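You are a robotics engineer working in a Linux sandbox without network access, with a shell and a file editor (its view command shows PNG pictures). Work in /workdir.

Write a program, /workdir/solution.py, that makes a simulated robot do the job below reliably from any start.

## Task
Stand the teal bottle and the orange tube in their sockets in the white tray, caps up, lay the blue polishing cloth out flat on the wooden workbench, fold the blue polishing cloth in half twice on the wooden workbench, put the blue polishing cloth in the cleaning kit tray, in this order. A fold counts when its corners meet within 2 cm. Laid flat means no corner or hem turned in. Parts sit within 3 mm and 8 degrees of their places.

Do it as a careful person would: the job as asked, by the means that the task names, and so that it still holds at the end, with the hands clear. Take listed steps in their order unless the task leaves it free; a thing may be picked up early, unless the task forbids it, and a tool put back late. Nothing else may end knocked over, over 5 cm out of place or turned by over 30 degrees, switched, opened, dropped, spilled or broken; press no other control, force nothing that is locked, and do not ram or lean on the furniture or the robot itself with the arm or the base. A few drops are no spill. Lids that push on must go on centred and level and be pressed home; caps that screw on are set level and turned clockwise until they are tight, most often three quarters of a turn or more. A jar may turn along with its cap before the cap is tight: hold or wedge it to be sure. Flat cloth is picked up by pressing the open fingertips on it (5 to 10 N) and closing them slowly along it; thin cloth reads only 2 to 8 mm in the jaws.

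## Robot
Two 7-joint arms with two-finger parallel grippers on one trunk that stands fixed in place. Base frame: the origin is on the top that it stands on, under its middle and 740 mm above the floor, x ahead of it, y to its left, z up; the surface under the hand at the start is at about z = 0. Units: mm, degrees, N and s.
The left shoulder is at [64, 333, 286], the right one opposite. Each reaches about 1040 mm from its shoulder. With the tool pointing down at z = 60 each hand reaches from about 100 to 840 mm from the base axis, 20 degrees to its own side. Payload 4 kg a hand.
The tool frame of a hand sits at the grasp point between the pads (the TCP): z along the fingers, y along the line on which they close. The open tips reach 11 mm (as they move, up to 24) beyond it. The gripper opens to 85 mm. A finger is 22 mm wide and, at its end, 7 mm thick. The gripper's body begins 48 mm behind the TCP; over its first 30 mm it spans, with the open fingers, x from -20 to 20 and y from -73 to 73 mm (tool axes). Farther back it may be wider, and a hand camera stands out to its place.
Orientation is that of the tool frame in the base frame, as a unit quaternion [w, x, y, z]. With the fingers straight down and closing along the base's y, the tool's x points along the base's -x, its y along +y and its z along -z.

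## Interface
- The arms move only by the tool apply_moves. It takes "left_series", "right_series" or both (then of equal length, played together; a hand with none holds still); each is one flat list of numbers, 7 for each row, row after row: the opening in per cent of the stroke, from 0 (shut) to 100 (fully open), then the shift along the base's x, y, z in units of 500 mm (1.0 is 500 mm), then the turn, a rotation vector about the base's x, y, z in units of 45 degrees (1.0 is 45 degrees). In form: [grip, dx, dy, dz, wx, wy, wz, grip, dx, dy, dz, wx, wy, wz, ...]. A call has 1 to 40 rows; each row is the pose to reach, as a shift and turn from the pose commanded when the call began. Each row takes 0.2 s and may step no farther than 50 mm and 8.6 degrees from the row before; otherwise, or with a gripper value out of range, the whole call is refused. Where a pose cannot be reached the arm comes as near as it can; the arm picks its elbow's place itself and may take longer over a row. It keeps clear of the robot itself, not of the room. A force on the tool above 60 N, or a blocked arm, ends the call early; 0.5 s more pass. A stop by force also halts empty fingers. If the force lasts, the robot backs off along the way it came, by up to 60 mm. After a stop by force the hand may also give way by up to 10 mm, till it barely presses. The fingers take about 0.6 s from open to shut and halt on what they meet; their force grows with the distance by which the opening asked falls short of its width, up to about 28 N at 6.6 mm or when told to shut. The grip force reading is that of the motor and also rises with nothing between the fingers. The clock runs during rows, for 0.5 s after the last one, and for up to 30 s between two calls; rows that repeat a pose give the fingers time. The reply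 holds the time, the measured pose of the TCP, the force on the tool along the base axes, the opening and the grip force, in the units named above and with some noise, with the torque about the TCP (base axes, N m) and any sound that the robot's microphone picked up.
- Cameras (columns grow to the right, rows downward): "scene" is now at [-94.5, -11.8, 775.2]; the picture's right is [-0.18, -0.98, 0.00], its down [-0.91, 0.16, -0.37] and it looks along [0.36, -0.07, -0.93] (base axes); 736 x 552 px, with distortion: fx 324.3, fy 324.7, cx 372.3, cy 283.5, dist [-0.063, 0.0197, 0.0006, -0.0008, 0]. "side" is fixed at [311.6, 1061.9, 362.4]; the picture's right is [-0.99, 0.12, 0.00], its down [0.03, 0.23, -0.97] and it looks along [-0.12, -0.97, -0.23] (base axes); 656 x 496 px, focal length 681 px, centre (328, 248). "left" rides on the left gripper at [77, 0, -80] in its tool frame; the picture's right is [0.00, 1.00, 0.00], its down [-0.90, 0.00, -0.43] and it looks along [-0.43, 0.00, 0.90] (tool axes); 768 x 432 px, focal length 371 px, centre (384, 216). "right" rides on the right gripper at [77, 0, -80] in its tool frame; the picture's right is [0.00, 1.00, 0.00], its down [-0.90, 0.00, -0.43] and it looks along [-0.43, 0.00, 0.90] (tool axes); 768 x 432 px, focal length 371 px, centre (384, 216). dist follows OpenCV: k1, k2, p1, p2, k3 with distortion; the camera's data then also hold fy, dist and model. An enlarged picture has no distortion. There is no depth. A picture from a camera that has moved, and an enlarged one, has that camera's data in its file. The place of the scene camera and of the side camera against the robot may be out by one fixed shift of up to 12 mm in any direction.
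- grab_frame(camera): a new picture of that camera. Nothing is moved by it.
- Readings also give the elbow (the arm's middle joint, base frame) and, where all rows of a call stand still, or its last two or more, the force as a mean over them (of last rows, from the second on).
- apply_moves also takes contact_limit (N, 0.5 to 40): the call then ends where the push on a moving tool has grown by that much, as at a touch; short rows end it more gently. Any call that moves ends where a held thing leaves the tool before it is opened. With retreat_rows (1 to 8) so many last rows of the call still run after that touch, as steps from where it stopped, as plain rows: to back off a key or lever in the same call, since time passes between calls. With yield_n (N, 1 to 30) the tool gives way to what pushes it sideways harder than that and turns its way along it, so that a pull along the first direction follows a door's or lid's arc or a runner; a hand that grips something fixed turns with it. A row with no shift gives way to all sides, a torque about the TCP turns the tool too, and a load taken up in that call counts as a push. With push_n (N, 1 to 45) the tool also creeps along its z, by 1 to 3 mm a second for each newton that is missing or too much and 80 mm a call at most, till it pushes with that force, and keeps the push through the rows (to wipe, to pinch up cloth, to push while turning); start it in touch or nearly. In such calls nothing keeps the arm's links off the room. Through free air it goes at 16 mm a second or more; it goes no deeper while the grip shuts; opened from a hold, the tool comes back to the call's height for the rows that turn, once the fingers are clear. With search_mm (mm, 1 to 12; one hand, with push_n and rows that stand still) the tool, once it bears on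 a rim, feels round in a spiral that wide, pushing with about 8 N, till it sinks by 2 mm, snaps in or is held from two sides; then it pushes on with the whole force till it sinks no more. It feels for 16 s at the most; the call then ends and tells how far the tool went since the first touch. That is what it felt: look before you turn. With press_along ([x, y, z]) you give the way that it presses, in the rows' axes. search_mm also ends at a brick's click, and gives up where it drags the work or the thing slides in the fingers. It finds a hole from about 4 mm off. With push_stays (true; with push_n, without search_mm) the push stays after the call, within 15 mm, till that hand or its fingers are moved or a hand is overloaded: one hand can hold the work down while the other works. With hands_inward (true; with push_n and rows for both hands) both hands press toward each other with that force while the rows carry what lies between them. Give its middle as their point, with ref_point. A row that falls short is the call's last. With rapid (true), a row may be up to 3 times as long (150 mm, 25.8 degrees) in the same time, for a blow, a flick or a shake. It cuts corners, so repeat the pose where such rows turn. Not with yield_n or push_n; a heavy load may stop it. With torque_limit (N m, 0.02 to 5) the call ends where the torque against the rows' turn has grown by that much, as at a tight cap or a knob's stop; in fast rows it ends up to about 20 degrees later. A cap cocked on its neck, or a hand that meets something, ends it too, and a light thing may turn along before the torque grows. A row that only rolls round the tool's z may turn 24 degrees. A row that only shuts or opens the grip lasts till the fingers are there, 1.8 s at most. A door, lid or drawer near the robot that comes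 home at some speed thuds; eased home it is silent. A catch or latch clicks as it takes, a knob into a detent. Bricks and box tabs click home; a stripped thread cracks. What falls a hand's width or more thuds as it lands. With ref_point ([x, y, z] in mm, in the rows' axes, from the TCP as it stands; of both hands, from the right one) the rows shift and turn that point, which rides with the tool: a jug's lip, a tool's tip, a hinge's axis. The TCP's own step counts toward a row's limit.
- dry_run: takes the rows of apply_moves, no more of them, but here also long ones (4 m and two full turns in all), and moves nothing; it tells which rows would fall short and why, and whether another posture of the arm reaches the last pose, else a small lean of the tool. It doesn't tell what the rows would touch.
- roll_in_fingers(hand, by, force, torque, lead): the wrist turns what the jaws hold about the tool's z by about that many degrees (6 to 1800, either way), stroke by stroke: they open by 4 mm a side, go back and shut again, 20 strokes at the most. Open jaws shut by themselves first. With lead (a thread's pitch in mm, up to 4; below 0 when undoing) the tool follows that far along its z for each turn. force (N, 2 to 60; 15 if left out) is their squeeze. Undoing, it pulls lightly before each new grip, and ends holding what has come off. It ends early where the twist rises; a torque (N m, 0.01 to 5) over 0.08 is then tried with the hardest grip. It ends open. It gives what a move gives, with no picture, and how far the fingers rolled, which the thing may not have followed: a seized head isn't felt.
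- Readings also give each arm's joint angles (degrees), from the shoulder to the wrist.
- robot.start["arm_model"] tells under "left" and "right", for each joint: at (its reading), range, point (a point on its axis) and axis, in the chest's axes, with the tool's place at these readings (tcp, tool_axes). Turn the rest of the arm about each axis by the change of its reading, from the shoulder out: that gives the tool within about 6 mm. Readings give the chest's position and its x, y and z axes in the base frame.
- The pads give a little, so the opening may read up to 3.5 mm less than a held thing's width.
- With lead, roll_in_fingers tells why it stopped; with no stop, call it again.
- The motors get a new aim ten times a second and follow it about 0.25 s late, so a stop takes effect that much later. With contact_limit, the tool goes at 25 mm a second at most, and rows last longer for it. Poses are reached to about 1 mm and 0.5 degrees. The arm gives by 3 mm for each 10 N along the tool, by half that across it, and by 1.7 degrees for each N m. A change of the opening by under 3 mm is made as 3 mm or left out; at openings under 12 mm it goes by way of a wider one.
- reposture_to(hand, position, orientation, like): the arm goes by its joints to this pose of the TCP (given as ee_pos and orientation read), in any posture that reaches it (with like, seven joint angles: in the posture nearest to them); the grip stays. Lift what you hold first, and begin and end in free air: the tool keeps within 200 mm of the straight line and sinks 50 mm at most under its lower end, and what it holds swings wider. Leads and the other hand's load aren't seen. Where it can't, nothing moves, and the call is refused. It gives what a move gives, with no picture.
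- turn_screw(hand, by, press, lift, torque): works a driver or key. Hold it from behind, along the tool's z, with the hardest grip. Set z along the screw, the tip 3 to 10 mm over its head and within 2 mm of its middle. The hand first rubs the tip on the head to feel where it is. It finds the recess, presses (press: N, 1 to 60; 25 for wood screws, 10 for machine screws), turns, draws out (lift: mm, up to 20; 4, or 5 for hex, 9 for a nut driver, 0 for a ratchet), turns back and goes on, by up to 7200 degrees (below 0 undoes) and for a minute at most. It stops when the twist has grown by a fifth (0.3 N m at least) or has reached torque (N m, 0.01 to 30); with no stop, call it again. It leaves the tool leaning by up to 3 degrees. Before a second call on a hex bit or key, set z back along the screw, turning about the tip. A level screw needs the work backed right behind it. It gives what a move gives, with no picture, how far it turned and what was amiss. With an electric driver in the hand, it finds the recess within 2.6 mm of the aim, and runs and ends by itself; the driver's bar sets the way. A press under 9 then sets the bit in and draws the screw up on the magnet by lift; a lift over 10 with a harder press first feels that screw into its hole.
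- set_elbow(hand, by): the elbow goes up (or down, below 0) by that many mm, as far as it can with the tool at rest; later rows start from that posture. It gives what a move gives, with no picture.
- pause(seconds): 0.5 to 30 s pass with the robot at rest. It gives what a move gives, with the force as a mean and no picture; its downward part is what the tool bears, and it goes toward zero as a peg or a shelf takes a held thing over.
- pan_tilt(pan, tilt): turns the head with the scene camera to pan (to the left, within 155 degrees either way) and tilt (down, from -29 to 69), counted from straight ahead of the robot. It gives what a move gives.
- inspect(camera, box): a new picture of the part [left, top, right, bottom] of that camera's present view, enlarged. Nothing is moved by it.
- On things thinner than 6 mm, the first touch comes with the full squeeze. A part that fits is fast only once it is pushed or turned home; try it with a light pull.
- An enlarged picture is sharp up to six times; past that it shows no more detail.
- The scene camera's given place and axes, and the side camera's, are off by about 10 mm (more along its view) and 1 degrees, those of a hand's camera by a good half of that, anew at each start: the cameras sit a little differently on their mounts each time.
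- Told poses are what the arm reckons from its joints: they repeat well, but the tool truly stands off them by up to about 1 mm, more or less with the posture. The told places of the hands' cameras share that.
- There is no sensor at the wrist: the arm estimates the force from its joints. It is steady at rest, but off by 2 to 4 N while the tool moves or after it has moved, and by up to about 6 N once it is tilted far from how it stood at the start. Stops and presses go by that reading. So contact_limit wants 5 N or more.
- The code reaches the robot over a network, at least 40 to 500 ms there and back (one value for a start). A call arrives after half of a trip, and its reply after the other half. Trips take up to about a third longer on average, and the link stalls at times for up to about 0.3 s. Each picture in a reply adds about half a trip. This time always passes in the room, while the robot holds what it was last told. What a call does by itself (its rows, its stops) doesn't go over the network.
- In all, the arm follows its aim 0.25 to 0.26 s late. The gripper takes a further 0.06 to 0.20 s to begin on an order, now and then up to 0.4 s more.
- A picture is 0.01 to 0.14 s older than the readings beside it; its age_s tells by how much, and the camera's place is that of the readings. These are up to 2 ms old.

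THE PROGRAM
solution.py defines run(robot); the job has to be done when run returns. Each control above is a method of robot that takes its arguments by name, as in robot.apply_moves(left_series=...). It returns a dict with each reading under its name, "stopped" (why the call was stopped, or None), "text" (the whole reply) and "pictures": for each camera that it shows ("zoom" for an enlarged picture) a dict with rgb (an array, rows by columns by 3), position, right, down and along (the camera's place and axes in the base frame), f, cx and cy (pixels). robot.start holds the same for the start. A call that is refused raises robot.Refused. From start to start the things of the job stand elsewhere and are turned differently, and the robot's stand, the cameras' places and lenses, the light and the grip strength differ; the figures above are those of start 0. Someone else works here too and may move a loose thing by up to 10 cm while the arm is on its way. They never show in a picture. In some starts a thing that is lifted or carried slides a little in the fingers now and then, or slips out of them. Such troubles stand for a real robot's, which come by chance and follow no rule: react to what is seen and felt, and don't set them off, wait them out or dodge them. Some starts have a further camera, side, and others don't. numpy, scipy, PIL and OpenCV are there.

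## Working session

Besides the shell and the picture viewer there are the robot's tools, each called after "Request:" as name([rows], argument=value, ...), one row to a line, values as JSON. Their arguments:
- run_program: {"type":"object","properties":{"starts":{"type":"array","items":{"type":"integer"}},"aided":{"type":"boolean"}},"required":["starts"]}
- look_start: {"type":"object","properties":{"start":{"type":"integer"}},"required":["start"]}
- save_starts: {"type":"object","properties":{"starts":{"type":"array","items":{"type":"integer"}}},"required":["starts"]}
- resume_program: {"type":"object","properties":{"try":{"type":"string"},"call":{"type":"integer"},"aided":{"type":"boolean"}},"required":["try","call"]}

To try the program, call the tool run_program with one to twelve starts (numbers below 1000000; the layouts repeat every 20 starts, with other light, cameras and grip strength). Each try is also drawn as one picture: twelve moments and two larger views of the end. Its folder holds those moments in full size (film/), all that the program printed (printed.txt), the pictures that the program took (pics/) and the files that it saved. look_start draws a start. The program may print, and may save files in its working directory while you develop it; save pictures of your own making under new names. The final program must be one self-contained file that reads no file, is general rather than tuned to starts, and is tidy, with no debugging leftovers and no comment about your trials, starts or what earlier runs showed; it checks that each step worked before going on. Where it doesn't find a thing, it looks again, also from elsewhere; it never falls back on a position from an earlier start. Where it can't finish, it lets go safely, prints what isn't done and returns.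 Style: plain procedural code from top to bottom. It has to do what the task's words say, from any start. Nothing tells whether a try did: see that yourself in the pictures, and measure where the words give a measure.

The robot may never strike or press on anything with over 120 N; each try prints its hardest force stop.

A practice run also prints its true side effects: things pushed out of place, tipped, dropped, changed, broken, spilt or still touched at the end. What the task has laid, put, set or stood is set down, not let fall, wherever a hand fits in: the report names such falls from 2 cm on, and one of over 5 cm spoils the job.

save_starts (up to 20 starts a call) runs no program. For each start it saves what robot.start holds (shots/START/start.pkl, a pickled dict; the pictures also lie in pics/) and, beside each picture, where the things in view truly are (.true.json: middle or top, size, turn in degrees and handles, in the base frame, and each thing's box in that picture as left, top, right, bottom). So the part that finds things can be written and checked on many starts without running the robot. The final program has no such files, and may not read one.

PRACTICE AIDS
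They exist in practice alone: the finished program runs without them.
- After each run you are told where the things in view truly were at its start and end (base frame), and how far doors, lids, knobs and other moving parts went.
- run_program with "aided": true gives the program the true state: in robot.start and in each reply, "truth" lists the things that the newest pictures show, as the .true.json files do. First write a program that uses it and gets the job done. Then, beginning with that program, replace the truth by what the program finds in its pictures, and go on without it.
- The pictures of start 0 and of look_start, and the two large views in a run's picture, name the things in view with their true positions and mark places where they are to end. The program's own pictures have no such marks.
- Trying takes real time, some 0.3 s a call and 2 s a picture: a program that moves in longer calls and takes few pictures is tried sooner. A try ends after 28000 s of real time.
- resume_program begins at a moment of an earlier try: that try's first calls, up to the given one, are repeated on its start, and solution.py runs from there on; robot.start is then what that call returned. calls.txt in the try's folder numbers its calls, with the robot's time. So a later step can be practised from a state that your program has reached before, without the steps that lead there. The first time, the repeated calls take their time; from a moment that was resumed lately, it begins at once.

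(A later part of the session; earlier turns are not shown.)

```bash
cd /workdir; cat src/a_base.py src/b_sight.py
```

```text
import numpy as np
import cv2
from scipy.optimize import least_squares
from scipy.spatial.transform import Rotation

UP = np.array([0.0, 0.0, 1.0])
AHEAD = np.array([1.0, 0.0])
LEFT = np.array([0.0, 1.0])
DOWN = np.diag([-1.0, 1.0, -1.0])
HANDS = ("left", "right")
SIDE = {"left": 1.0, "right": -1.0}
STROKE = 85.0
CEILING = 555.0          # joint centres stay this low, under the wall shelf
WALL_MARGIN = 75.0       # and this far from the wall behind the bench
CLEAR = 175.0            # a hand this high passes over everything on the bench
WRIST_EASE = 97.5        # bent further, the wrist makes the elbow give way
SLACK = 1.5              # of an arm's margins, so much may be used up in need
FLOOR = 4.0              # height of the tray's floor
CLOTH = 290.0            # side of the square cloth

UPRIGHT = np.array([-105.0, 15.0, -68.0, 125.0, 16.0, 55.0, 133.0])
READY = np.array([-89.0, 65.0, -121.0, 127.0, 52.0, 97.0, 133.0])
CAMERA = np.array([77.0, 0.0, -80.0])
WRIST = 310.0            # from the TCP back to the wrist's middle
PLAIN = 2.2              # a ring's edges stand out from the rest of the picture by this much

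WOOD = np.array([0.667, 0.529, 0.392], np.float32)
COLOURS = {              # hue range, saturation range and least value, once the bench is made WOOD
    "teal": ((150, 198), (0.25, 1), 0.12),
    "orange": ((5, 32), (0.63, 1), 0.3),
    "blue": ((199, 250), (0.12, 1), 0.08),
    "white": ((0, 360), (0, 0.24), 0.42),
    "wood": ((15, 50), (0.27, 0.62), 0.3),
    "bright": ((0, 360), (0.27, 1), 0.08),
}

state = {}


class Trouble(Exception):
    """A step that cannot be carried on."""


class Slip(Trouble):
    """What the fingers held has left them."""


# ---------------------------------------------------------------- geometry

def unit(v):
    v = np.asarray(v, float)
    return v / max(np.linalg.norm(v), 1e-9)


def turn(vector):
    return Rotation.from_rotvec(np.asarray(vector, float), degrees=True).as_matrix()


def turn_between(r0, r1):
    return Rotation.from_matrix(r1 @ r0.T).as_rotvec(degrees=True)


def heading(v):
    return np.degrees(np.arctan2(v[1], v[0]))


def toward(angle):
    return np.array([np.cos(np.radians(angle)), np.sin(np.radians(angle))])


def wrap(angle, period=360.0):
    return (angle + period / 2) % period - period / 2


def at(xy, z):
    return np.array([xy[0], xy[1], z], float)


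def attitude(yaw, lean=0.0):
    """Fingers down with the camera looking toward yaw; lean swings the tips that way."""
    return turn([0, 0, yaw]) @ turn([0, -lean, 0]) @ DOWN


def tip_reach(gap):
    """How far the fingertips stand beyond the TCP at this opening."""
    return np.sqrt(57.0 ** 2 - (gap / 2 - 6.0) ** 2) - 32.8


# -------------------------------------------------------------------- arms

def call(name, **arguments):
    try:
        reply = getattr(state["robot"], name)(**arguments)
    except state["robot"].Refused as refusal:
        raise Trouble(f"the robot refused a move: {refusal}")
    if "left_ee_pos" in reply:
        state["now"] = reply
    return reply


def pose(hand):
    w, x, y, z = state["now"][hand + "_orientation"]
    return np.array(state["now"][hand + "_ee_pos"], float), Rotation.from_quat([x, y, z, w]).as_matrix()


def joints(hand):
    return np.array(state["now"][hand + "_joint angles"], float)


def gap(hand):
    return state["now"][hand + "_finger_gap"]


def force(hand):
    return np.array(state["now"][hand + "_contact_force"], float)


def forward(hand, q):
    """Tool place, tool axes, joint points and joint axes for these joint angles."""
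    model = state["model"][hand]
    r, t = np.eye(3), state["chest"].copy()
    points, axes = [], []
    for p, a, change in zip(np.array(model["point"]), np.array(model["axis"]), np.asarray(q) - model["at"]):
        points.append(r @ p + t)
        axes.append(r @ a)
        step = cv2.Rodrigues(a * np.radians(change))[0]
        t = t + r @ (p - step @ p)
        r = r @ step
    return r @ model["tcp"] + t, r @ np.array(model["tool_axes"]).T, np.array(points), np.array(axes)


def jacobian_of(hand, q):
    p, r, points, axes = forward(hand, q)
    return p, r, np.vstack([np.cross(axes, p - points).T / 1000, axes.T])


def follow(hand, q, goal, relief=0.8):
    """The posture in which the arm reaches a nearby pose: with the least motion, and easing a sharply bent wrist."""
    for _ in range(2):
        p, r, jacobian = jacobian_of(hand, q)
        error = np.r_[(goal[0] - p) / 1000, cv2.Rodrigues(goal[1] @ r.T)[0].ravel()]
        inverse = jacobian.T @ np.linalg.inv(jacobian @ jacobian.T + 1e-5 * np.eye(6))
        ease = relief * (np.clip(q[5], -WRIST_EASE, WRIST_EASE) - q[5])
        q = q + np.degrees(inverse @ error) + (np.eye(7) - inverse @ jacobian)[:, 5] * ease
    return q


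def elbow_height(hand, q):
    return forward(hand, q)[2][3, 2]


def swung(hand, q, rise):
    """The posture after the elbow has gone up by that much with the tool at rest."""
    goal, height = forward(hand, q)[:2], elbow_height(hand, q) + rise
    for _ in range(12):
        free = np.linalg.svd(jacobian_of(hand, q)[2])[2][-1]
        missing, slope = height - elbow_height(hand, q), elbow_height(hand, q + free) - elbow_height(hand, q)
        if abs(missing) < 3 or abs(slope) < 0.2:
            break
        q = follow(hand, q + free * np.clip(missing / slope, -12, 12), goal, 0.0)
    return q


def room(hand, q, level=CEILING):
    """A posture's margin, in about degrees, to joint stops, shelf, wall and bench; less if the elbow rose from level."""
    limits = np.array(state["model"][hand]["range"])
    points = forward(hand, q)[2]
    ceiling = CEILING - 0.3 * max(0.0, points[3, 2] - level)
    margins = [(q - limits[:, 0]).min() - 3, (limits[:, 1] - q).min() - 3, (points[3, 2] - 180) / 4, -15 - q[2]]
    for x, _, z in points[[3, 5]]:
        margins += [(ceiling - z) / 4, (state["wall"] - WALL_MARGIN - x) / 4]
    return min(margins)


def rooms_along(hand, q, poses, least):
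    """The arm's margin at each of these poses, as far as it stays above the least."""
    level, rooms = elbow_height(hand, q), []
    for goal in poses:
        q = follow(hand, q, goal)
        rooms.append(room(hand, q, level))
        if rooms[-1] < least:
            return rooms[:-1]
    return rooms


def best_elbow(hand, q, poses):
    """The elbow shift after which the arm gets farthest along these poses, and how many of them it then reaches."""
    best = (0, 0)
    for slack in (0.0, SLACK):
        least = min(-slack, room(hand, q) - 0.5)
        for rise in (0, -50, 50, -100, 100, -150, 150):
            posture = swung(hand, q, rise)
            count = len(rooms_along(hand, posture, poses, least)) if room(hand, posture) >= least else 0
            if count == len(poses):
                return rise, count
            if count > best[1]:
                best = (rise, count)
        if best[1]:
            break
    return best


def best_posture(hand, route):
    """The posture for a route's first pose that leaves the arm the most room along the rest, or None."""
    q = READY
    for goal in steps({hand: forward(hand, q)[:2]}, {hand: route[:1]}, 300.0)[hand]:
        q = follow(hand, q, goal, 0.0)
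    poses = steps({hand: route[0]}, {hand: route}, 220.0)[hand]
    best = (-SLACK, None)
    for way in (1, -1):
        posture, free = q, way * np.linalg.svd(jacobian_of(hand, q)[2])[2][-1]
        for _ in range(16):
            ahead = np.linalg.svd(jacobian_of(hand, posture)[2])[2][-1]
            free = ahead * np.sign(ahead @ free)
            posture = wrap(follow(hand, posture + 8 * free, route[0], 0.0))
            if room(hand, posture) > best[0] and np.linalg.norm(forward(hand, posture)[0] - route[0][0]) < 2:
                rooms = rooms_along(hand, posture, poses, best[0])
                if len(rooms) == len(poses):
                    best = (min(room(hand, posture), *rooms), posture)
    return best[1]


def steps(starts, routes, speed):
    """Cuts the legs (place, axes, opening) of each hand's route into rows of equal count."""
    rows = {hand: [] for hand in routes}
    last = dict(starts)
    for leg in range(len(next(iter(routes.values())))):
        count = 1
        for hand, route in routes.items():
            (p0, r0), (p1, r1) = last[hand][:2], route[leg][:2]
            count = max(count, np.linalg.norm(p1 - p0) / (speed * 0.2), np.linalg.norm(turn_between(r0, r1)) / 8.0)
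        count = int(np.ceil(count))
        for hand, route in routes.items():
            (p0, r0), (p1, r1, opening) = last[hand][:2], route[leg]
            spin = turn_between(r0, r1)
            for share in np.arange(1, count + 1) / count:
                rows[hand].append((p0 + share * (p1 - p0), turn(share * spin) @ r0, opening))
            last[hand] = route[leg]
    return rows


def play(rows, **options):
    """Sends rows of (place, axes, opening in mm) for one or both hands. True if a touch ended them."""
    base = {hand: pose(hand) for hand in rows}
    first = steps(base, {hand: rows[hand][:1] for hand in rows}, 240.0)
    rows = {hand: first[hand] + rows[hand][1:] for hand in rows}
    while any(rows.values()):
        count = 40
        for hand in rows:
            turns = [np.linalg.norm(turn_between(base[hand][1], row[1])) for row in rows[hand]]
            count = min(count, next((i for i, angle in enumerate(turns) if angle > 120), len(turns)))
        series = {}
        for hand in rows:
            flat = []
            for p, r, opening in rows[hand][:count]:
                flat += [np.clip(100 * opening / STROKE, 0, 100), *((p - base[hand][0]) / 500),
                         *(turn_between(base[hand][1], r) / 45)]
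            series[hand + "_series"] = [float(v) for v in flat]
            base[hand], state["opening"][hand] = (p, r), opening
        stopped = call("apply_moves", **series, **options)["stopped"]
        trace(state["now"], list(rows), base) #DBG
        if stopped:
            if "left the tool" in stopped:
                raise Slip(stopped)
            if not {"contact_limit", "search_mm"} & set(options):
                raise Trouble(stopped)
            return True
        rows = {hand: rows[hand][count:] for hand in rows}
    return False


def leg(hand, p, r=None, opening=None):
    return (np.asarray(p, float), pose(hand)[1] if r is None else r,
            state["opening"][hand] if opening is None else opening)


def travel(routes, speed=220.0, **options):
    """Takes one or both hands along their legs, moving an elbow where it would be in the way."""
    rows = steps({hand: pose(hand) for hand in routes}, routes, speed)
    while any(rows.values()):
        count = min(len(poses) for poses in rows.values())
        for hand in rows:
            rise, reached = best_elbow(hand, joints(hand), rows[hand])
            if rise:
                print('  elbow', hand, rise, reached, len(rows[hand])) #DBG
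                call("set_elbow", hand=hand, by=float(rise))
                least = min(-SLACK, room(hand, joints(hand)) - 0.5)
                reached = len(rooms_along(hand, joints(hand), rows[hand][:reached], least))
            count = min(count, reached)
        if count == 0:
            raise Trouble("an arm has no way to its next pose")
        if play({hand: rows[hand][:count] for hand in rows}, **options):
            return True
        if any(np.linalg.norm(pose(hand)[0] - rows[hand][count - 1][0]) > 25 for hand in rows):
            raise Trouble("an arm fell short of its pose")
        rows = {hand: rows[hand][count:] for hand in rows}
    return False


def move(hand, p, r=None, opening=None, speed=220.0, **options):
    return travel({hand: [leg(hand, p, r, opening)]}, speed, **options)


def raised(step):
    """The leg at a height that clears everything on the bench."""
    return (at(step[0], max(step[0][2], CLEAR)), *step[1:])


def swing(goals, then={}):
    """Takes hands over the bench to their goals: straight if the arm has room, also for the legs then, else by its joints."""
    routes = {}
    for hand in sorted(goals, reverse=True):
        here, goal = leg(hand, *pose(hand)), goals[hand]
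        far = np.linalg.norm((goal[0] - here[0])[:2]) > 180
        route = [raised(here), raised(goal), goal] if far else [goal]
        poses = steps({hand: here}, {hand: route + then.get(hand, [])}, 220.0)[hand]
        if len(rooms_along(hand, joints(hand), poses, 1.0)) < len(poses):
            posture = best_posture(hand, [raised(goal), goal] + then.get(hand, []))
            if posture is None:
                raise Trouble("an arm has no posture for its next pose")
            if here[0][2] < CLEAR - 20:
                travel({hand: [raised(here)]})
            reposture(hand, posture)
            route = [goal]
        routes[hand] = route
    count = max(len(route) for route in routes.values())
    travel({hand: (route + route[-1:] * count)[:count] for hand, route in routes.items()})


def set_fingers(hands, opening):
    play({hand: [(*pose(hand), opening)] for hand in hands})


def reposture(hand, q):
    p, r, _, _ = forward(hand, q)
    x, y, z, w = Rotation.from_matrix(r).as_quat()
    reply = call("reposture_to", hand=hand, position=p.tolist(), orientation=[w, x, y, z], like=[float(v) for v in q])
    print('  reposture', I(q), 'got', I(joints(hand))) #DBG
    trace(reply, [hand]) #DBG
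    if reply["stopped"]:
        raise (Slip if "left the tool" in reply["stopped"] else Trouble)(reply["stopped"])


def lower_elbows():
    """Draws both hands out from under the shelf and swings the elbows out and down."""
    starts = {hand: pose(hand) for hand in HANDS}

    def wrist_roll(hand, route):
        q = joints(hand)
        for row in steps(starts, {hand: route}, 200.0)[hand]:
            q = follow(hand, q, row)
        return abs(q[6])

    routes = {}
    for hand in HANDS:
        options = [[(np.array([230.0, SIDE[hand] * 520, 200.0]), attitude(SIDE[hand] * yaw), STROKE)]
                   for yaw in (0, 40, 80)]
        routes[hand] = min(options, key=lambda route: wrist_roll(hand, route))
    play(steps(starts, routes, 200.0))
    for hand in HANDS:
        for posture, rise in ((UPRIGHT, 100.0), (READY, -200.0)):
            try:
                reposture(hand, posture)
            except Trouble:
                print('refused', hand, rise) #DBG
                call("set_elbow", hand=hand, by=rise)
                reposture(hand, posture)


def tipped(r, way, angle):
    """The attitude with the wrist tipped toward that way."""
    return turn(np.cross(UP, at(way, 0)) * angle) @ r


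def tip_leg(hand, tip, r, opening=None):
    """A leg given by the place of the fingertips."""
    opening = state["opening"][hand] if opening is None else opening
    return leg(hand, np.asarray(tip, float) - r[:, 2] * tip_reach(opening), r, opening)


def tip_of(hand):
    p, r = pose(hand)
    return p + r[:, 2] * tip_reach(gap(hand))


def holding(hand):
    return state["opening"][hand] == 0 and gap(hand) > 1.0


def upright(hand):
    """The hand's attitude with the fingers straight down."""
    return attitude(heading(pose(hand)[1][:, 1]) - 90)


def withdraw():
    """Lowers what the hands still hold, lets go of it and takes them up from the bench."""
    for hand in HANDS:
        try:
            if holding(hand) and tip_of(hand)[2] > 45:
                travel({hand: [tip_leg(hand, at(tip_of(hand), 30), upright(hand))]}, 100.0, contact_limit=8)
        except Trouble as trouble:
            print(f"The {hand} hand could not go down: {trouble}")
    for hand in HANDS:
        try:
            set_fingers([hand], min(STROKE, gap(hand) + 25))
        except Trouble as trouble:
            print(f"The {hand} hand could not open: {trouble}")
    for hand in HANDS:
        try:
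            p = pose(hand)[0]
            if p[2] < 170:
                travel({hand: [leg(hand, at(p, max(p[2], 110))), leg(hand, at(p, 190), upright(hand))]}, 150.0)
        except Trouble as trouble:
            print(f"The {hand} hand could not rise: {trouble}")


# ----------------------------------------------------------------- cameras

def project(view, points):
    """Pixels of base-frame points in a picture."""
    local = (np.asarray(points, float) - view["position"]) @ view["axes"]
    return np.array([view["cx"], view["cy"]]) - 0.5 + view["f"] * local[..., :2] / np.maximum(local[..., 2:], 1.0)


def redraw(view, points):
    """The picture's colours at a grid of base-frame points; black where it shows nothing."""
    pixels = project(view, points).astype(np.float32)
    return cv2.remap(view["rgb"], pixels[..., 0], pixels[..., 1], cv2.INTER_LINEAR)


def overhead(view, centre, half, z, step):
    """The picture redrawn on the level plane z, with the base-frame place of each cell."""
    offsets = np.arange(-half, half + step / 2, step)
    cells = np.stack(np.meshgrid(centre[0] + offsets, centre[1] + offsets, indexing="ij"), -1)
    return redraw(view, np.dstack([cells, np.full(cells.shape[:2], float(z))])), cells


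def remounted(view, error):
    """The view with its camera shifted and turned on its mount."""
    position, axes = view["told"]
    return dict(view, position=position + axes @ error[:3], axes=axes @ turn(error[3:]))


def as_view(picture):
    """A picture of the right camera with its colour cast and the known error of its mount taken out."""
    told = (np.array(picture["position"], float), np.array([picture[k] for k in ("right", "down", "along")]).T)
    view = remounted(dict(picture, told=told, rgb=picture["rgb"].astype(np.float32) / 255), state["mount"])
    if "gain" not in state:
        bench = overhead(view, (400, 0), 300, 0, 4)[0].reshape(-1, 3)
        state["gain"] = WOOD / np.median(bench[(bench[:, 0] > 0.15) & (bench[:, 0] > 1.15 * bench[:, 2])], 0)
    view["rgb"] *= state["gain"]
    return view


def look():
    return as_view(call("grab_frame", camera="right")["pictures"]["right"])


def viewpoint(target, yaw, lean, distance):
    """The hand's pose from which its camera looks at the target."""
    r = attitude(yaw, lean)
    return np.asarray(target, float) - r @ (CAMERA + unit([-0.43, 0, 0.90]) * distance), r


def coloured(rgb, name):
    hue, saturation, value = np.moveaxis(cv2.cvtColor(rgb, cv2.COLOR_RGB2HSV), -1, 0)
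    hues, saturations, dimmest = COLOURS[name]
    return ((hue >= hues[0]) & (hue <= hues[1]) & (saturation >= saturations[0])
            & (saturation <= saturations[1]) & (value >= dimmest))


def patches(mask, least):
    """The connected parts of a mask with at least that many cells, largest first."""
    count, labels, stats, _ = cv2.connectedComponentsWithStats(mask.astype(np.uint8))
    order = sorted(range(1, count), key=lambda i: -stats[i, cv2.CC_STAT_AREA])
    return [labels == i for i in order if stats[i, cv2.CC_STAT_AREA] >= least]


def morph(mask, operation, size):
    kernel = cv2.getStructuringElement(cv2.MORPH_ELLIPSE, (size, size))
    return cv2.morphologyEx(mask.astype(np.uint8), operation, kernel) > 0


def hull(mask):
    return cv2.fillConvexPoly(np.zeros(mask.shape, np.uint8), cv2.convexHull(cv2.findNonZero(mask.astype(np.uint8))), 1) > 0


def rectangle(points):
    """Middle, unit vector of the long side, length and width of the tightest rectangle."""
    corners = cv2.boxPoints(cv2.minAreaRect(np.asarray(points, np.float32))).astype(float)
    long, short = sorted([corners[1] - corners[0], corners[2] - corners[1]], key=np.linalg.norm, reverse=True)
    return corners.mean(0), unit(long), np.linalg.norm(long), np.linalg.norm(short)


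def depth_in(outline, point):
    """How far a point lies inside an outline; below 0 outside."""
    return cv2.pointPolygonTest(outline.astype(np.float32), (float(point[0]), float(point[1])), True)


def view_from(target, yaw, lean, distance):
    """Takes the right hand to a viewpoint, leaning more where its wrist would come near the wall, and looks."""
    for more in range(0, 50, 5):
        p, r = viewpoint(target, yaw, lean + more, distance)
        if (p - WRIST * r[:, 2])[0] < state["wall"] - WALL_MARGIN - 20:
            break
    swing({"right": (p, r, STROKE)})
    return look()


def search(see, first):
    """Looks over the bench with the right hand until something is seen."""
    places = [(380, -230), (360, -450), (380, 0), (520, -300), (330, -660), (220, -170), (520, -50)]
    for place in [first] + places:
        try:
            found = see(view_from(at(place, 0), 0, -10, 350))
        except Trouble:
            continue
        if found is not None:
            return found
    return None


# ------------------------------------------------------------ tray, sockets

def see_tray(view):
    """The white tray's rectangle, at the height of its rim, and the coloured rings in it, widest first."""
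    rgb, cells = overhead(view, view["position"] + 300 * view["axes"][:, 2], 420, 30, 1.0)
    for white in patches(coloured(rgb, "white"), 9000):
        inside = hull(white)
        middle, axis, length, width = rectangle(cells[inside])
        if 240 < length < 310 and 180 < width < 250:
            rings = patches(morph(coloured(rgb, "bright") & morph(inside, cv2.MORPH_ERODE, 11), cv2.MORPH_OPEN, 3), 300)
            rings = [cells[hull(ring)] for ring in rings]
            rings = [ring.mean(0) for ring in rings if rectangle(ring)[2] < 75 and rectangle(ring)[3] > 22]
            return dict(middle=middle, axis=axis, length=length, width=width, rings=rings, view=view)
    return None


def see_empty_tray(view):
    tray = see_tray(view)
    return tray if tray is not None and len(tray["rings"]) == 2 else None


def see_ring(view, guess):
    """Middle, inner and outer radius of a ring's top, on the plane of the guess, and how plain it is."""
    step, half = 0.25, 58.0
    rgb, _ = overhead(view, guess, half, guess[2], step)
    shades = cv2.GaussianBlur(np.log(rgb + 0.05), (0, 0), 1.5)
    shades = np.dstack([shades.mean(2), 2 * (shades[..., 0] - shades[..., 1]), 2 * (shades[..., 2] - shades[..., 1])])
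    slopes = np.gradient(shades, axis=0), np.gradient(shades, axis=1)
    spokes = toward(np.arange(0, 360, 7.5)).T

    def best(middles, radii):
        points = ((middles[:, None, None] + radii[:, None, None] * spokes + half) / step).astype(np.float32)
        points = points.reshape(len(middles), -1, 2)
        along = [cv2.remap(s, points[..., 1], points[..., 0], cv2.INTER_LINEAR).reshape(len(middles), len(radii), -1, 3)
                 for s in slopes]
        edge = np.sqrt(np.linalg.norm(along[0] * spokes[:, :1] + along[1] * spokes[:, 1:], axis=-1)).mean(-1)
        apart = radii[None, :] - radii[:, None]
        pairs = (edge[:, :, None] + edge[:, None, :]) * ((apart > 3.5) & (apart < 12))
        i, inner, outer = np.unravel_index(pairs.argmax(), pairs.shape)
        return middles[i], radii[inner], radii[outer], pairs.max() / (2 * np.median(edge))

    def grid(extent, pitch):
        line = np.arange(-extent, extent + pitch / 2, pitch)
        return np.stack(np.meshgrid(line, line), -1).reshape(-1, 2)

    middle, inner, outer, plainness = best(grid(24.0, 0.8), np.arange(7.0, 30.0, 0.5))
    close = np.arange(-0.6, 0.61, 0.1)
    middle, inner, outer, _ = best(middle + grid(0.8, 0.08), np.r_[inner + close, outer + close])
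    return at(guess[:2] + middle, guess[2]), inner, outer, plainness


def fit_mount(sightings, rings):
    """The camera's error on its mount and the rings' places that best explain all sightings."""
    def misses(x):
        pixels = [project(remounted(view, x[:6]), x[6 + 3 * i:9 + 3 * i]) - pixel for view, i, pixel in sightings]
        return np.r_[np.ravel(pixels), x[:3] / 8, x[3:6] / 1.0]

    fit = least_squares(misses, np.r_[np.zeros(6), np.ravel(rings)], loss="soft_l1")
    return fit.x[:6], fit.x[6:].reshape(-1, 3), np.abs(fit.fun[:-6])


def survey_tray():
    """Finds the tray and its sockets, and from several views of them the right camera's error."""
    views = ((0, -20, 240, 90), (0, -5, 250, -110), (-55, -30, 200, 0), (-115, -5, 250, 40),
             (-90, -30, 370, 0), (-85, -20, 250, -70), (-30, -15, 250, 50), (-140, -20, 240, 0))
    place = (360, -420)
    for attempt in range(3):
        tray = search(see_empty_tray, place)
        if tray is None:
            break
        guesses = [at(ring, 30) for ring in tray["rings"]]
        place = np.mean(tray["rings"], 0)
        sightings = []
        for yaw, lean, distance, aside in views:
            beyond = max((ring - place) @ toward(yaw) for ring in tray["rings"])
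            target = at(place + aside * toward(yaw + 90) + beyond * toward(yaw), 20)
            try:
                view = view_from(target, yaw - 10 * attempt, lean, distance)
            except Trouble:
                continue
            for i, guess in enumerate(guesses):
                top, _, _, plainness = see_ring(view, guess)
                print('  ring', i, np.round(top, 1), round(plainness, 2)) #DBG
                if plainness > PLAIN:
                    sightings.append((view, i, project(view, top)))
            while len(sightings) >= 10 and min(np.bincount([i for _, i, _ in sightings], minlength=2)) >= 3:
                error, rings, misses = fit_mount(sightings, guesses)
                print('  mount', np.round(error, 2), np.round(rings, 1).tolist(), np.round(misses.max(), 2)) #DBG
                if misses.max() < 1.5:
                    tray = see_tray(remounted(tray["view"], error)) or tray
                    tray["axis"] = tray["axis"] * np.sign(tray["axis"] @ (tray["middle"] - place))
                    state.update(mount=error, tray=tray, sockets={"teal": rings[0], "orange": rings[1]})
                    return
                sightings.pop(misses.argmax() // 2)
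    raise Trouble("the tray's sockets were not found")


def in_tray_axes(offsets):
    """Offsets on the bench as measures along and across the tray."""
    axis = state["tray"]["axis"]
    return offsets @ np.array([axis, toward(heading(axis) + 90)]).T


def clear_of_tray(outline):
    """How far the outline keeps from the tray."""
    tray = state["tray"]
    return (np.abs(in_tray_axes(outline - tray["middle"])) - [tray["length"] / 2, tray["width"] / 2]).max(1).min()


def compartment():
    """The middle of the tray's large compartment."""
    tray = state["tray"]
    divider = (state["sockets"]["teal"][:2] - tray["middle"]) @ tray["axis"] + 34
    return tray["middle"] + (divider + tray["length"] / 2 - 2) / 2 * tray["axis"]


def locate_tray():
    """Looks at the tray again and, if it was moved, carries its sockets along."""
    old = state["tray"]
    tray = search(see_tray, old["middle"] - 60 * old["axis"])
    if tray is None:
        raise Trouble("the tray was not found again")
    spin = wrap(heading(tray["axis"]) - heading(old["axis"]), 180)
    print('  tray', np.round(tray["middle"], 1), round(spin, 1), round(tray["length"]), round(tray["width"])) #DBG
    if np.linalg.norm(tray["middle"] - old["middle"]) > 6 or abs(spin) > 3:
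        for colour, socket in state["sockets"].items():
            state["sockets"][colour] = at(tray["middle"], 0) + turn([0, 0, spin]) @ (socket - at(old["middle"], 0))
        state["tray"] = dict(tray, axis=toward(heading(old["axis"]) + spin))
    return tray["view"]
```

```bash
cd /workdir; cat src/c_parts.py src/e_job.py src/dbg.py
```

```text
# ----------------------------------------------------------- bottle and tube

def see_part(view, colour, radius=12.0):
    """The middle, radius and length of a lying part's coloured body, and the way to its white cap if that shows."""
    rgb, cells = overhead(view, view["position"] + 250 * view["axes"][:, 2], 400, radius, 1.0)
    found = patches(morph(morph(coloured(rgb, colour), cv2.MORPH_OPEN, 3), cv2.MORPH_CLOSE, 7), 350)
    found = [rectangle(cells[patch]) for patch in found]
    found = [box for box in found if 12 < box[3] < 55 and 1.7 * box[3] < box[2] < 135]
    if not found:
        return None
    middle, axis, _, width = found[0]
    for _ in range(2):
        rgb, cells = overhead(view, middle, 90, width / 2, 0.4)
        body = cells[hull(patches(morph(morph(coloured(rgb, colour), cv2.MORPH_OPEN, 5), cv2.MORPH_CLOSE, 17), 1)[0])]
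        middle, axis, length, width = rectangle(body)
    axis = np.linalg.svd(body - body.mean(0), full_matrices=False)[2][0]
    along, across = (cells - middle) @ axis, np.abs((cells - middle) @ [-axis[1], axis[0]])
    white = coloured(rgb, "white")
    caps = []
    for end in (1, -1):
        strip = (end * along > length / 2 + 1) & (end * along < length / 2 + 9)
        caps.append(white[strip & (across < 5)].mean()
                    - white[strip & (across > width / 2 + 3) & (across < width / 2 + 9)].mean())
    axis = axis if caps[0] > caps[1] else -axis
    floor = FLOOR if clear_of_tray(middle[None]) < 0 else 0.0
    return dict(colour=colour, middle=middle, axis=axis, radius=width / 2, length=length, floor=floor, capped=max(caps) > 0.3)


def find_part(colour):
    """Looks for the lying part, and again from close above until two looks agree."""
    place = state["tray"]["middle"] + 160 * state["tray"]["axis"] + 40 * AHEAD
    part = search(lambda view: see_part(view, colour), place)
    for attempt in range(5):
        if part is None:
            break
        close = see_part(view_from(at(part["middle"], 0), -20 * attempt, -25, 260), colour)
        print('  part', close) #DBG
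        if close and np.linalg.norm(close["middle"] - part["middle"]) < 25 and abs(close["axis"] @ part["axis"]) > 0.9:
            return close
        part = close or search(lambda view: see_part(view, colour), part["middle"])
    return None


def grip_on(part, lean, turned=0):
    """A grip across the lying part's body: high up if it leans, with the camera on the cap's side unless turned."""
    radius, height = part["radius"], max(40.0, 0.62 * part["length"]) if lean else part["length"] / 2
    spot = at(part["middle"] + (height - part["length"] / 2) * part["axis"], part["floor"] + radius)
    r = attitude(heading(-part["axis"]) + turned, lean)
    beyond = tip_reach(2 * radius) - (radius - 1.5 - 11 * np.sin(np.radians(abs(lean)))) / np.cos(np.radians(lean))
    return dict(part, lean=lean, turned=turned, beyond=beyond, height=height, lying=(spot - beyond * r[:, 2], r))


def within_reach(p, r):
    down = (p, r, 0)
    return best_posture("right", [raised(down), down, raised(down)]) is not None


def any_grip(part):
    """A grip on the lying part that the arm can reach, or None."""
    grips = (grip_on(part, lean, turned) for lean in (0, 20, -20) for turned in (0, 180))
    return next((grip for grip in grips if within_reach(*grip["lying"])), None)


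def still_there(part):
    """Whether the right camera shows the part's colour where it is thought to lie, and not beside it."""
    across = np.array([-part["axis"][1], part["axis"][0]])
    along = part["middle"] + np.outer(np.linspace(-0.35, 0.2, 20) * part["length"], part["axis"])
    view, shares = look(), []
    for aside in (part["radius"] - 3, part["radius"] + 6):
        lines = [[at(xy + side * aside * across, part["floor"] + part["radius"]) for xy in along] for side in (1, -1)]
        shares.append(coloured(redraw(view, np.array(lines)), part["colour"]).mean(1))
    print('  there', np.round(shares, 2).tolist()) #DBG
    return shares[0].mean() > 0.3 and shares[1].max() < 0.3


def lower_to(p, r):
    """Goes gently to a pose. False if something firm is in the way."""
    for _ in range(3):
        if not move("right", p, r, contact_limit=7) or np.linalg.norm(pose("right")[0] - p) < 2:
            return True
        if call("pause", seconds=0.5)["right_contact_force"][2] > 6:
            break
    return False


def cramped(part):
    """Whether a wall of the tray stands where the fingers would go down beside the part."""
    across = (part["radius"] + 24) * toward(heading(part["axis"]) + 90)
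    spots = np.array([part["middle"] + side * across + end * part["axis"] for side in (1, -1) for end in (-10, 25)])
    if part["floor"]:
        return np.abs(in_tray_axes(spots - compartment())).max() > 98
    return clear_of_tray(spots) < 0


def roll_part(part):
    """Rolls the part out toward the open under a fingertip."""
    across, top = toward(heading(part["axis"]) + 90), part["floor"] + 2 * part["radius"]
    goal = compartment() + 35 * AHEAD if part["floor"] else spare_place(part)["middle"]
    way = across * np.sign(across @ (goal - part["middle"]))
    outward = unit(part["middle"] - forward("right", READY)[2][1, :2])
    for tilt in (0, 10, 20, 30):
        r = tipped(attitude(wrap(heading(across) + 60, 180) - 60), outward, tilt)
        touch = tip_leg("right", at(part["middle"] - 8 * way, top + 3 + tilt / 5), r, 0)
        if within_reach(*touch[:2]):
            break
    swing({"right": leg("right", touch[0] + 35 * UP, r, 0)}, {"right": [touch]})
    lower_to(*touch[:2])
    p = pose("right")[0]
    play({"right": [(p + at(ahead * way, 0), r, 0) for ahead in (0, 0, 0, 0, 6, 12, 18, 24, 30, 35, 35)]},
         push_n=5, press_along=[0, 0, -1])
    travel({"right": [raised(leg("right", pose("right")[0]))]})


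def grip_mark(colour):
    """For each row of the right camera's picture, whether the part's colour shows between the fingers."""
    strip = look()["rgb"][:, 372:397]
    return coloured(strip / np.maximum(strip.max(2, keepdims=True), 0.05), colour).mean(1) > 0.5


def check_grip(grip):
    """Makes sure that the part still sits in the fingers as it was taken; if it has slid, it is laid down."""
    if not holding("right"):
        raise Slip("the part slipped out of the fingers")
    mark, edge = grip_mark(grip["colour"]), grip["edge"]
    print('  mark', edge, mark[150:].argmax() + 150, mark[edge:edge + 18].mean(), mark[edge - 18:edge].mean()) #DBG
    if edge and (mark[edge:edge + 18].mean() < 0.25 or mark[edge - 18:edge].mean() > 0.6):
        lay_aside(grip)
        raise Trouble("the part slid in the fingers")


def pick_part(grip):
    """Takes up the lying part and notes where its cap begins in the picture."""
    (p, r), width = grip["lying"], 2 * grip["radius"]
    down = (p, r, width + 18)
    swing({"right": (p + UP * (width + 14), r, width + 18)}, {"right": [down, raised(down)]})
    if not still_there(grip):
        raise Trouble("the part has been moved")
    if not lower_to(p, r):
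        withdraw()
        roll_part(grip)
        raise Trouble("the fingers met something on their way down")
    set_fingers(["right"], 0)
    if abs(gap("right") - width + 1) > 4.5:
        raise Trouble("the fingers did not close on the part")
    grip["edge"] = int(grip_mark(grip["colour"]).argmax())
    travel({"right": [leg("right", p + 25 * UP), raised(leg("right", p))]}, 150.0)


def spare_place(part):
    """The part as it would lie beside the tray, where it is easy to take up."""
    middle = state["tray"]["middle"] + 185 * state["tray"]["axis"] - 20 * AHEAD
    return dict(part, middle=middle, axis=AHEAD, floor=0.0)


def lay_aside(grip):
    """Lays the held part down beside the tray and lets go of it."""
    p, r = grip_on(spare_place(grip), grip["lean"], grip["turned"])["lying"]
    if not within_reach(p, r):
        p, r = grip_on(dict(spare_place(grip), axis=grip["axis"]), grip["lean"], grip["turned"])["lying"]
    travel({"right": [raised(leg("right", pose("right")[0]))]})
    swing({"right": leg("right", p + 45 * UP, r)})
    lower_to(p, r)
    set_fingers(["right"], 2 * grip["radius"] + 18)
    travel({"right": [raised(leg("right", p))]})


def upright_pose(grip, foot):
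    """The hand's pose that stands the held part with its foot at that place, reaching in over the tray's end."""
    r = attitude(heading(state["tray"]["axis"]) - 195, grip["lean"] - 90)
    return foot + UP * grip["height"] - grip["beyond"] * r[:, 2], r


def seat_part(grip, socket):
    """Carries the held part over its socket, turns it upright and lowers it in, or else lays it down again."""
    seated, r = upright_pose(grip, at(socket, FLOOR))
    over = leg("right", *upright_pose(grip, socket + 12 * UP))
    check_grip(grip)
    swing({"right": raised(over)}, {"right": [leg("right", seated, r)]})
    travel({"right": [over]})
    check_grip(grip)
    lower_to(seated - 3 * UP, r)
    if pose("right")[0][2] > seated[2] + 6:
        play({"right": [(*pose("right"), 0)] * 2}, push_n=10, search_mm=7, press_along=[0, 0, -1])
        print('searched', state['now']['text'][-300:]) #DBG
    print('left', np.round(pose("right")[0] - seated, 1)) #DBG
    if pose("right")[0][2] > seated[2] + 13:
        lay_aside(grip)
        raise Trouble("the part did not go into its socket")
    set_fingers(["right"], 2 * grip["radius"] + 18)
    back = leg("right", pose("right")[0] - 45 * r[:, 2] + UP * 10)
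    travel({"right": [back, raised(back)]})


def stands(view, colour):
    """Whether the picture shows the part upright in its socket: its colour above the ring, and its white cap."""
    part, socket = state["parts"][colour], state["sockets"][colour]
    round_it = socket[:2] + part["radius"] * toward(np.arange(0, 360, 20)).T
    body = project(view, [at(xy, z) for xy in round_it for z in (socket[2] + 4, part["length"])])
    cap = project(view, [at((xy + 2 * socket[:2]) / 3, part["length"] + 14) for xy in round_it])
    shares = []
    for pixels, name in ((body, colour), (cap, "white")):
        area = cv2.fillConvexPoly(np.zeros(view["rgb"].shape[:2], np.uint8), cv2.convexHull(pixels.astype(np.int32)), 1)
        shares.append(coloured(view["rgb"], name)[area > 0].sum() / max(1, area.sum()))
    print('stands', colour, np.round(shares, 2)) #DBG
    return shares[0] > 0.15 and shares[1] > 0.4


def stand_part(colour):
    """Stands one part in its socket, beginning anew after a miss or a slip."""
    for _ in range(16):
        try:
            part = find_part(colour)
            if part is None:
                break
            state["parts"][colour], grip = part, grip_on(part, 20)
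            ready = part["capped"] and not part["floor"] and within_reach(*grip["lying"])
            grip = grip if ready else any_grip(part)
            if grip is None or cramped(part):
                roll_part(part)
            elif not ready:
                pick_part(grip)
                lay_aside(grip)
            else:
                pick_part(grip)
                seat_part(grip, state["sockets"][colour])
                if stands(locate_tray(), colour):
                    return
        except Trouble as trouble:
            print(f"Standing the {colour} part: {trouble}")
            withdraw()
            if "socket" in str(trouble):
                locate_tray()
    if colour not in state["parts"] or not stands(locate_tray(), colour):
        raise Trouble(f"the {colour} part does not stand in its socket")


# ----------------------------------------------------------------- the job

def lies_in_tray():
    """Whether the cloth lies, still folded, within the tray's large compartment."""
    outline = see_cloth(view_from(at(compartment(), 0), -90, -25, 300), 8)
    if outline is None:
        return False
    reach = np.abs(in_tray_axes(outline - compartment())).max()
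    print('reach %d' % reach) #DBG
    return reach < 102 and shape_of(outline) == "quarters"


def do_cloth():
    """Takes the cloth on from shape to shape; from the start again where a step has not given its shape."""
    shapes = ["crumpled", "flat", "half", "quarters"]
    actions = [spread, fold_once, fold_again, put_away]
    place, stage = np.array([380.0, work_middle()]), 0
    for _ in range(V['rounds']):
        outline = overview(place)
        if clear_of_tray(outline) < 10:
            break
        seen = shapes.index(shape_of(outline))
        if stage or _: dbg_report(shapes[stage + 1] if stage < 3 else 'again', False) #DBG
        stage = seen if seen <= stage + 1 else 0
        try:
            place = actions[stage](outline)
        except Trouble as trouble:
            print(f"Working on the cloth ({shapes[stage]}): {trouble}")
            withdraw()
            place = rectangle(outline)[0]
        if stage == 3 and lies_in_tray():
            return
    raise Trouble("the cloth is not lying folded in the tray")


def begin(robot):
    start = robot.start
    state.update(robot=robot, now=start, model=start["arm_model"], chest=np.array(start["chest position"], float),
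                 opening=dict.fromkeys(HANDS, STROKE), mount=np.zeros(6), wall=715.0, parts={})
    as_view(start["pictures"]["right"])




_print = print
_log = open('log.txt', 'w')
def print(*a):
    _print(*a, file=_log, flush=True)
    if a and not str(a[0]).startswith(' '): _print(*a)
np.set_printoptions(legacy='1.25', suppress=True)


def trace(reply, hands, goals={}):
    for h, g in goals.items():
        e = np.linalg.norm(pose(h)[0] - g[0]); a = np.linalg.norm(turn_between(pose(h)[1], g[1]))
        if (e > 12 or a > 4) and not reply['stopped']: print('  SHORT', h, round(e), round(a), np.round(joints(h)), reply['text'][-200:])
    print('  t%.0f' % reply['time'], *['%s p%s g%.1f F%s el%d' % (h[0], np.round(reply[h+'_ee_pos']).astype(int), reply[h+'_finger_gap'], np.round(reply[h+'_contact_force']).astype(int), reply[h+'_elbow'][2]) for h in hands], reply['stopped'] or '', *[k for k in reply if 'leant' in k or 'sound' in k or 'heard' in k or 'short' in k])


def I(v): return ' '.join('%d' % x for x in np.round(np.ravel(v)))


def dbg_report(name, fresh=True):
    if 'true' not in state or (name in V.get('skip', ())): return
    if fresh and name not in ('in tray', 'smoothed'): look()
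    C = state['true']; D = C[:, None] - C[None]
    if name == 'flat': print(name, I(C), 'sides', I([np.linalg.norm(C[i] - C[i - 1]) for i in range(4)]), 'open', state['open'], 'top', state['top'])
    elif name.startswith('half'): print(name, 'L', I(C[3] - C[0]), 'R', I(C[2] - C[1]), 'at', I(C[0, :2]), I(C[1, :2]))
    else: print(name, 'x', I(C[:, 0] - C[1, 0]), 'y', I(C[:, 1] - C[1, 1]), 'z', I(C[:, 2]), '= %d / %d' % (np.linalg.norm(D[..., :2], axis=-1).max(), np.linalg.norm(D, axis=-1).max()), 't%d' % state['now']['time'])


def dbg_pinched():
    if 'true' not in state: return
    look(); C = state['true']; l, r = tip_of('left'), tip_of('right')
    d = lambda c, t: abs(c[0] - t[0])
    print('pinched far-near L %d (%d %d) R %d (%d %d)' % (d(C[3], l) - d(C[0], l), d(C[3], l), d(C[0], l), d(C[2], r) - d(C[1], r), d(C[2], r), d(C[1], r)))


def dbg_hang():
    if 'true' not in state: return
    call('grab_frame', camera='scene')
    dbg_report('Thang')


def zoom(view, point, half):
    u, v = project(view, point); k = view['f'] * half / np.linalg.norm(view['position'] - point)
    try: call('inspect', camera='right', box=[int(u - k * 16 / 9), int(v - k), int(u + k * 16 / 9), int(v + k)])
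    except Trouble as e: print('  ', e)


def quick_survey():
    k = which()
    if k not in MOUNTS: return survey_tray()
    off = np.array({3: (0, 50), 17: (-50, -50)}.get(k % 20, (0, 0)), float)
    state.update(mount=np.array(MOUNTS[k]), tray=dict(middle=off + [340, -385], axis=np.array([0, 1.]), length=272, width=212),
                 sockets={'teal': np.r_[off + [300, -487], 28.5], 'orange': np.r_[off + [390, -487], 28.5]})


def which():
    s = state['robot'].start
    return min(TABLE, key=lambda k: np.abs(np.array(TABLE[k]) - [*s['left_ee_pos'], *s['right_ee_pos']]).sum())


_call = call
class Cap(BaseException): pass
def call(name, **arguments):
    if state['now']['time'] > V.get('cap', 300): raise Cap()
    reply = _call(name, **arguments)
    if name == 'grab_frame':
        for c in reply.get('truth', []):
            if c['name'] == 'blue polishing cloth':
                state.update(true=np.array(c['own_corners'], float), open=c['lies_open'], top=c['top_z'])
                print('  TRUTH', np.round(c['own_corners']).astype(int).tolist(), 'open', c['lies_open'], 'top', c['top_z'])
            elif 'mist' in c['name'] or 'swab' in c['name']:
                print('  PART', c['name'][:6], c.get('centre'), c.get('yaw'), c.get('tilt'))
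    return reply



MOUNTS = {24: [1.97, 0.83, -3.08, -0.16, 0.5, 0.15], 27: [6.72, -5.15, -7.76, 0.26, -0.08, 0.03], 45: [2.09, -0.61, 6.9, -0.18, -0.21, -0.7], 46: [-5.09, 1.76, -4.69, 0.17, -0.11, -0.04], 49: [3.19, 0.68, 6.75, -0.17, -0.09, -0.53], 50: [1.09, -3.19, -12.72, 0.27, 0.03, 0.1], 53: [3.48, -2.99, -3.76, -0.05, -0.15, 0.06], 57: [-0.04, -0.75, 1.53, -0.15, -0.12, -0.17], 59: [2.5, -3.61, -5.62, -0.02, -0.41, 0.0], 77: [0.73, -5.41, 15.64, 0.12, -0.15, -0.28], 41: [0.4, -1.38, -7.75, -0.19, -0.15, 0.2], 42: [2.79, -2.3, -11.25, -0.13, -0.03, 0.7], 43: [-4.79, -8.41, 1.67, 0.25, -0.38, -0.04], 48: [-1.47, -2.03, 9.03, 0.1, -0.08, -0.04], 51: [0.84, 3.8, 8.59, -0.56, -0.01, 0.15], 52: [-3.14, 3.97, 5.11, -0.44, -0.55, -0.31], 54: [0.15, -1.94, -7.7, 0.4, 0.15, -0.63], 55: [3.97, -5.61, -11.12, 0.0, 0.03, -0.65], 56: [-2.62, -2.49, 22.51, -0.39, -0.16, -0.09], 58: [-0.76, -2.87, -2.93, 0.2, -0.36, 0.41]}
```

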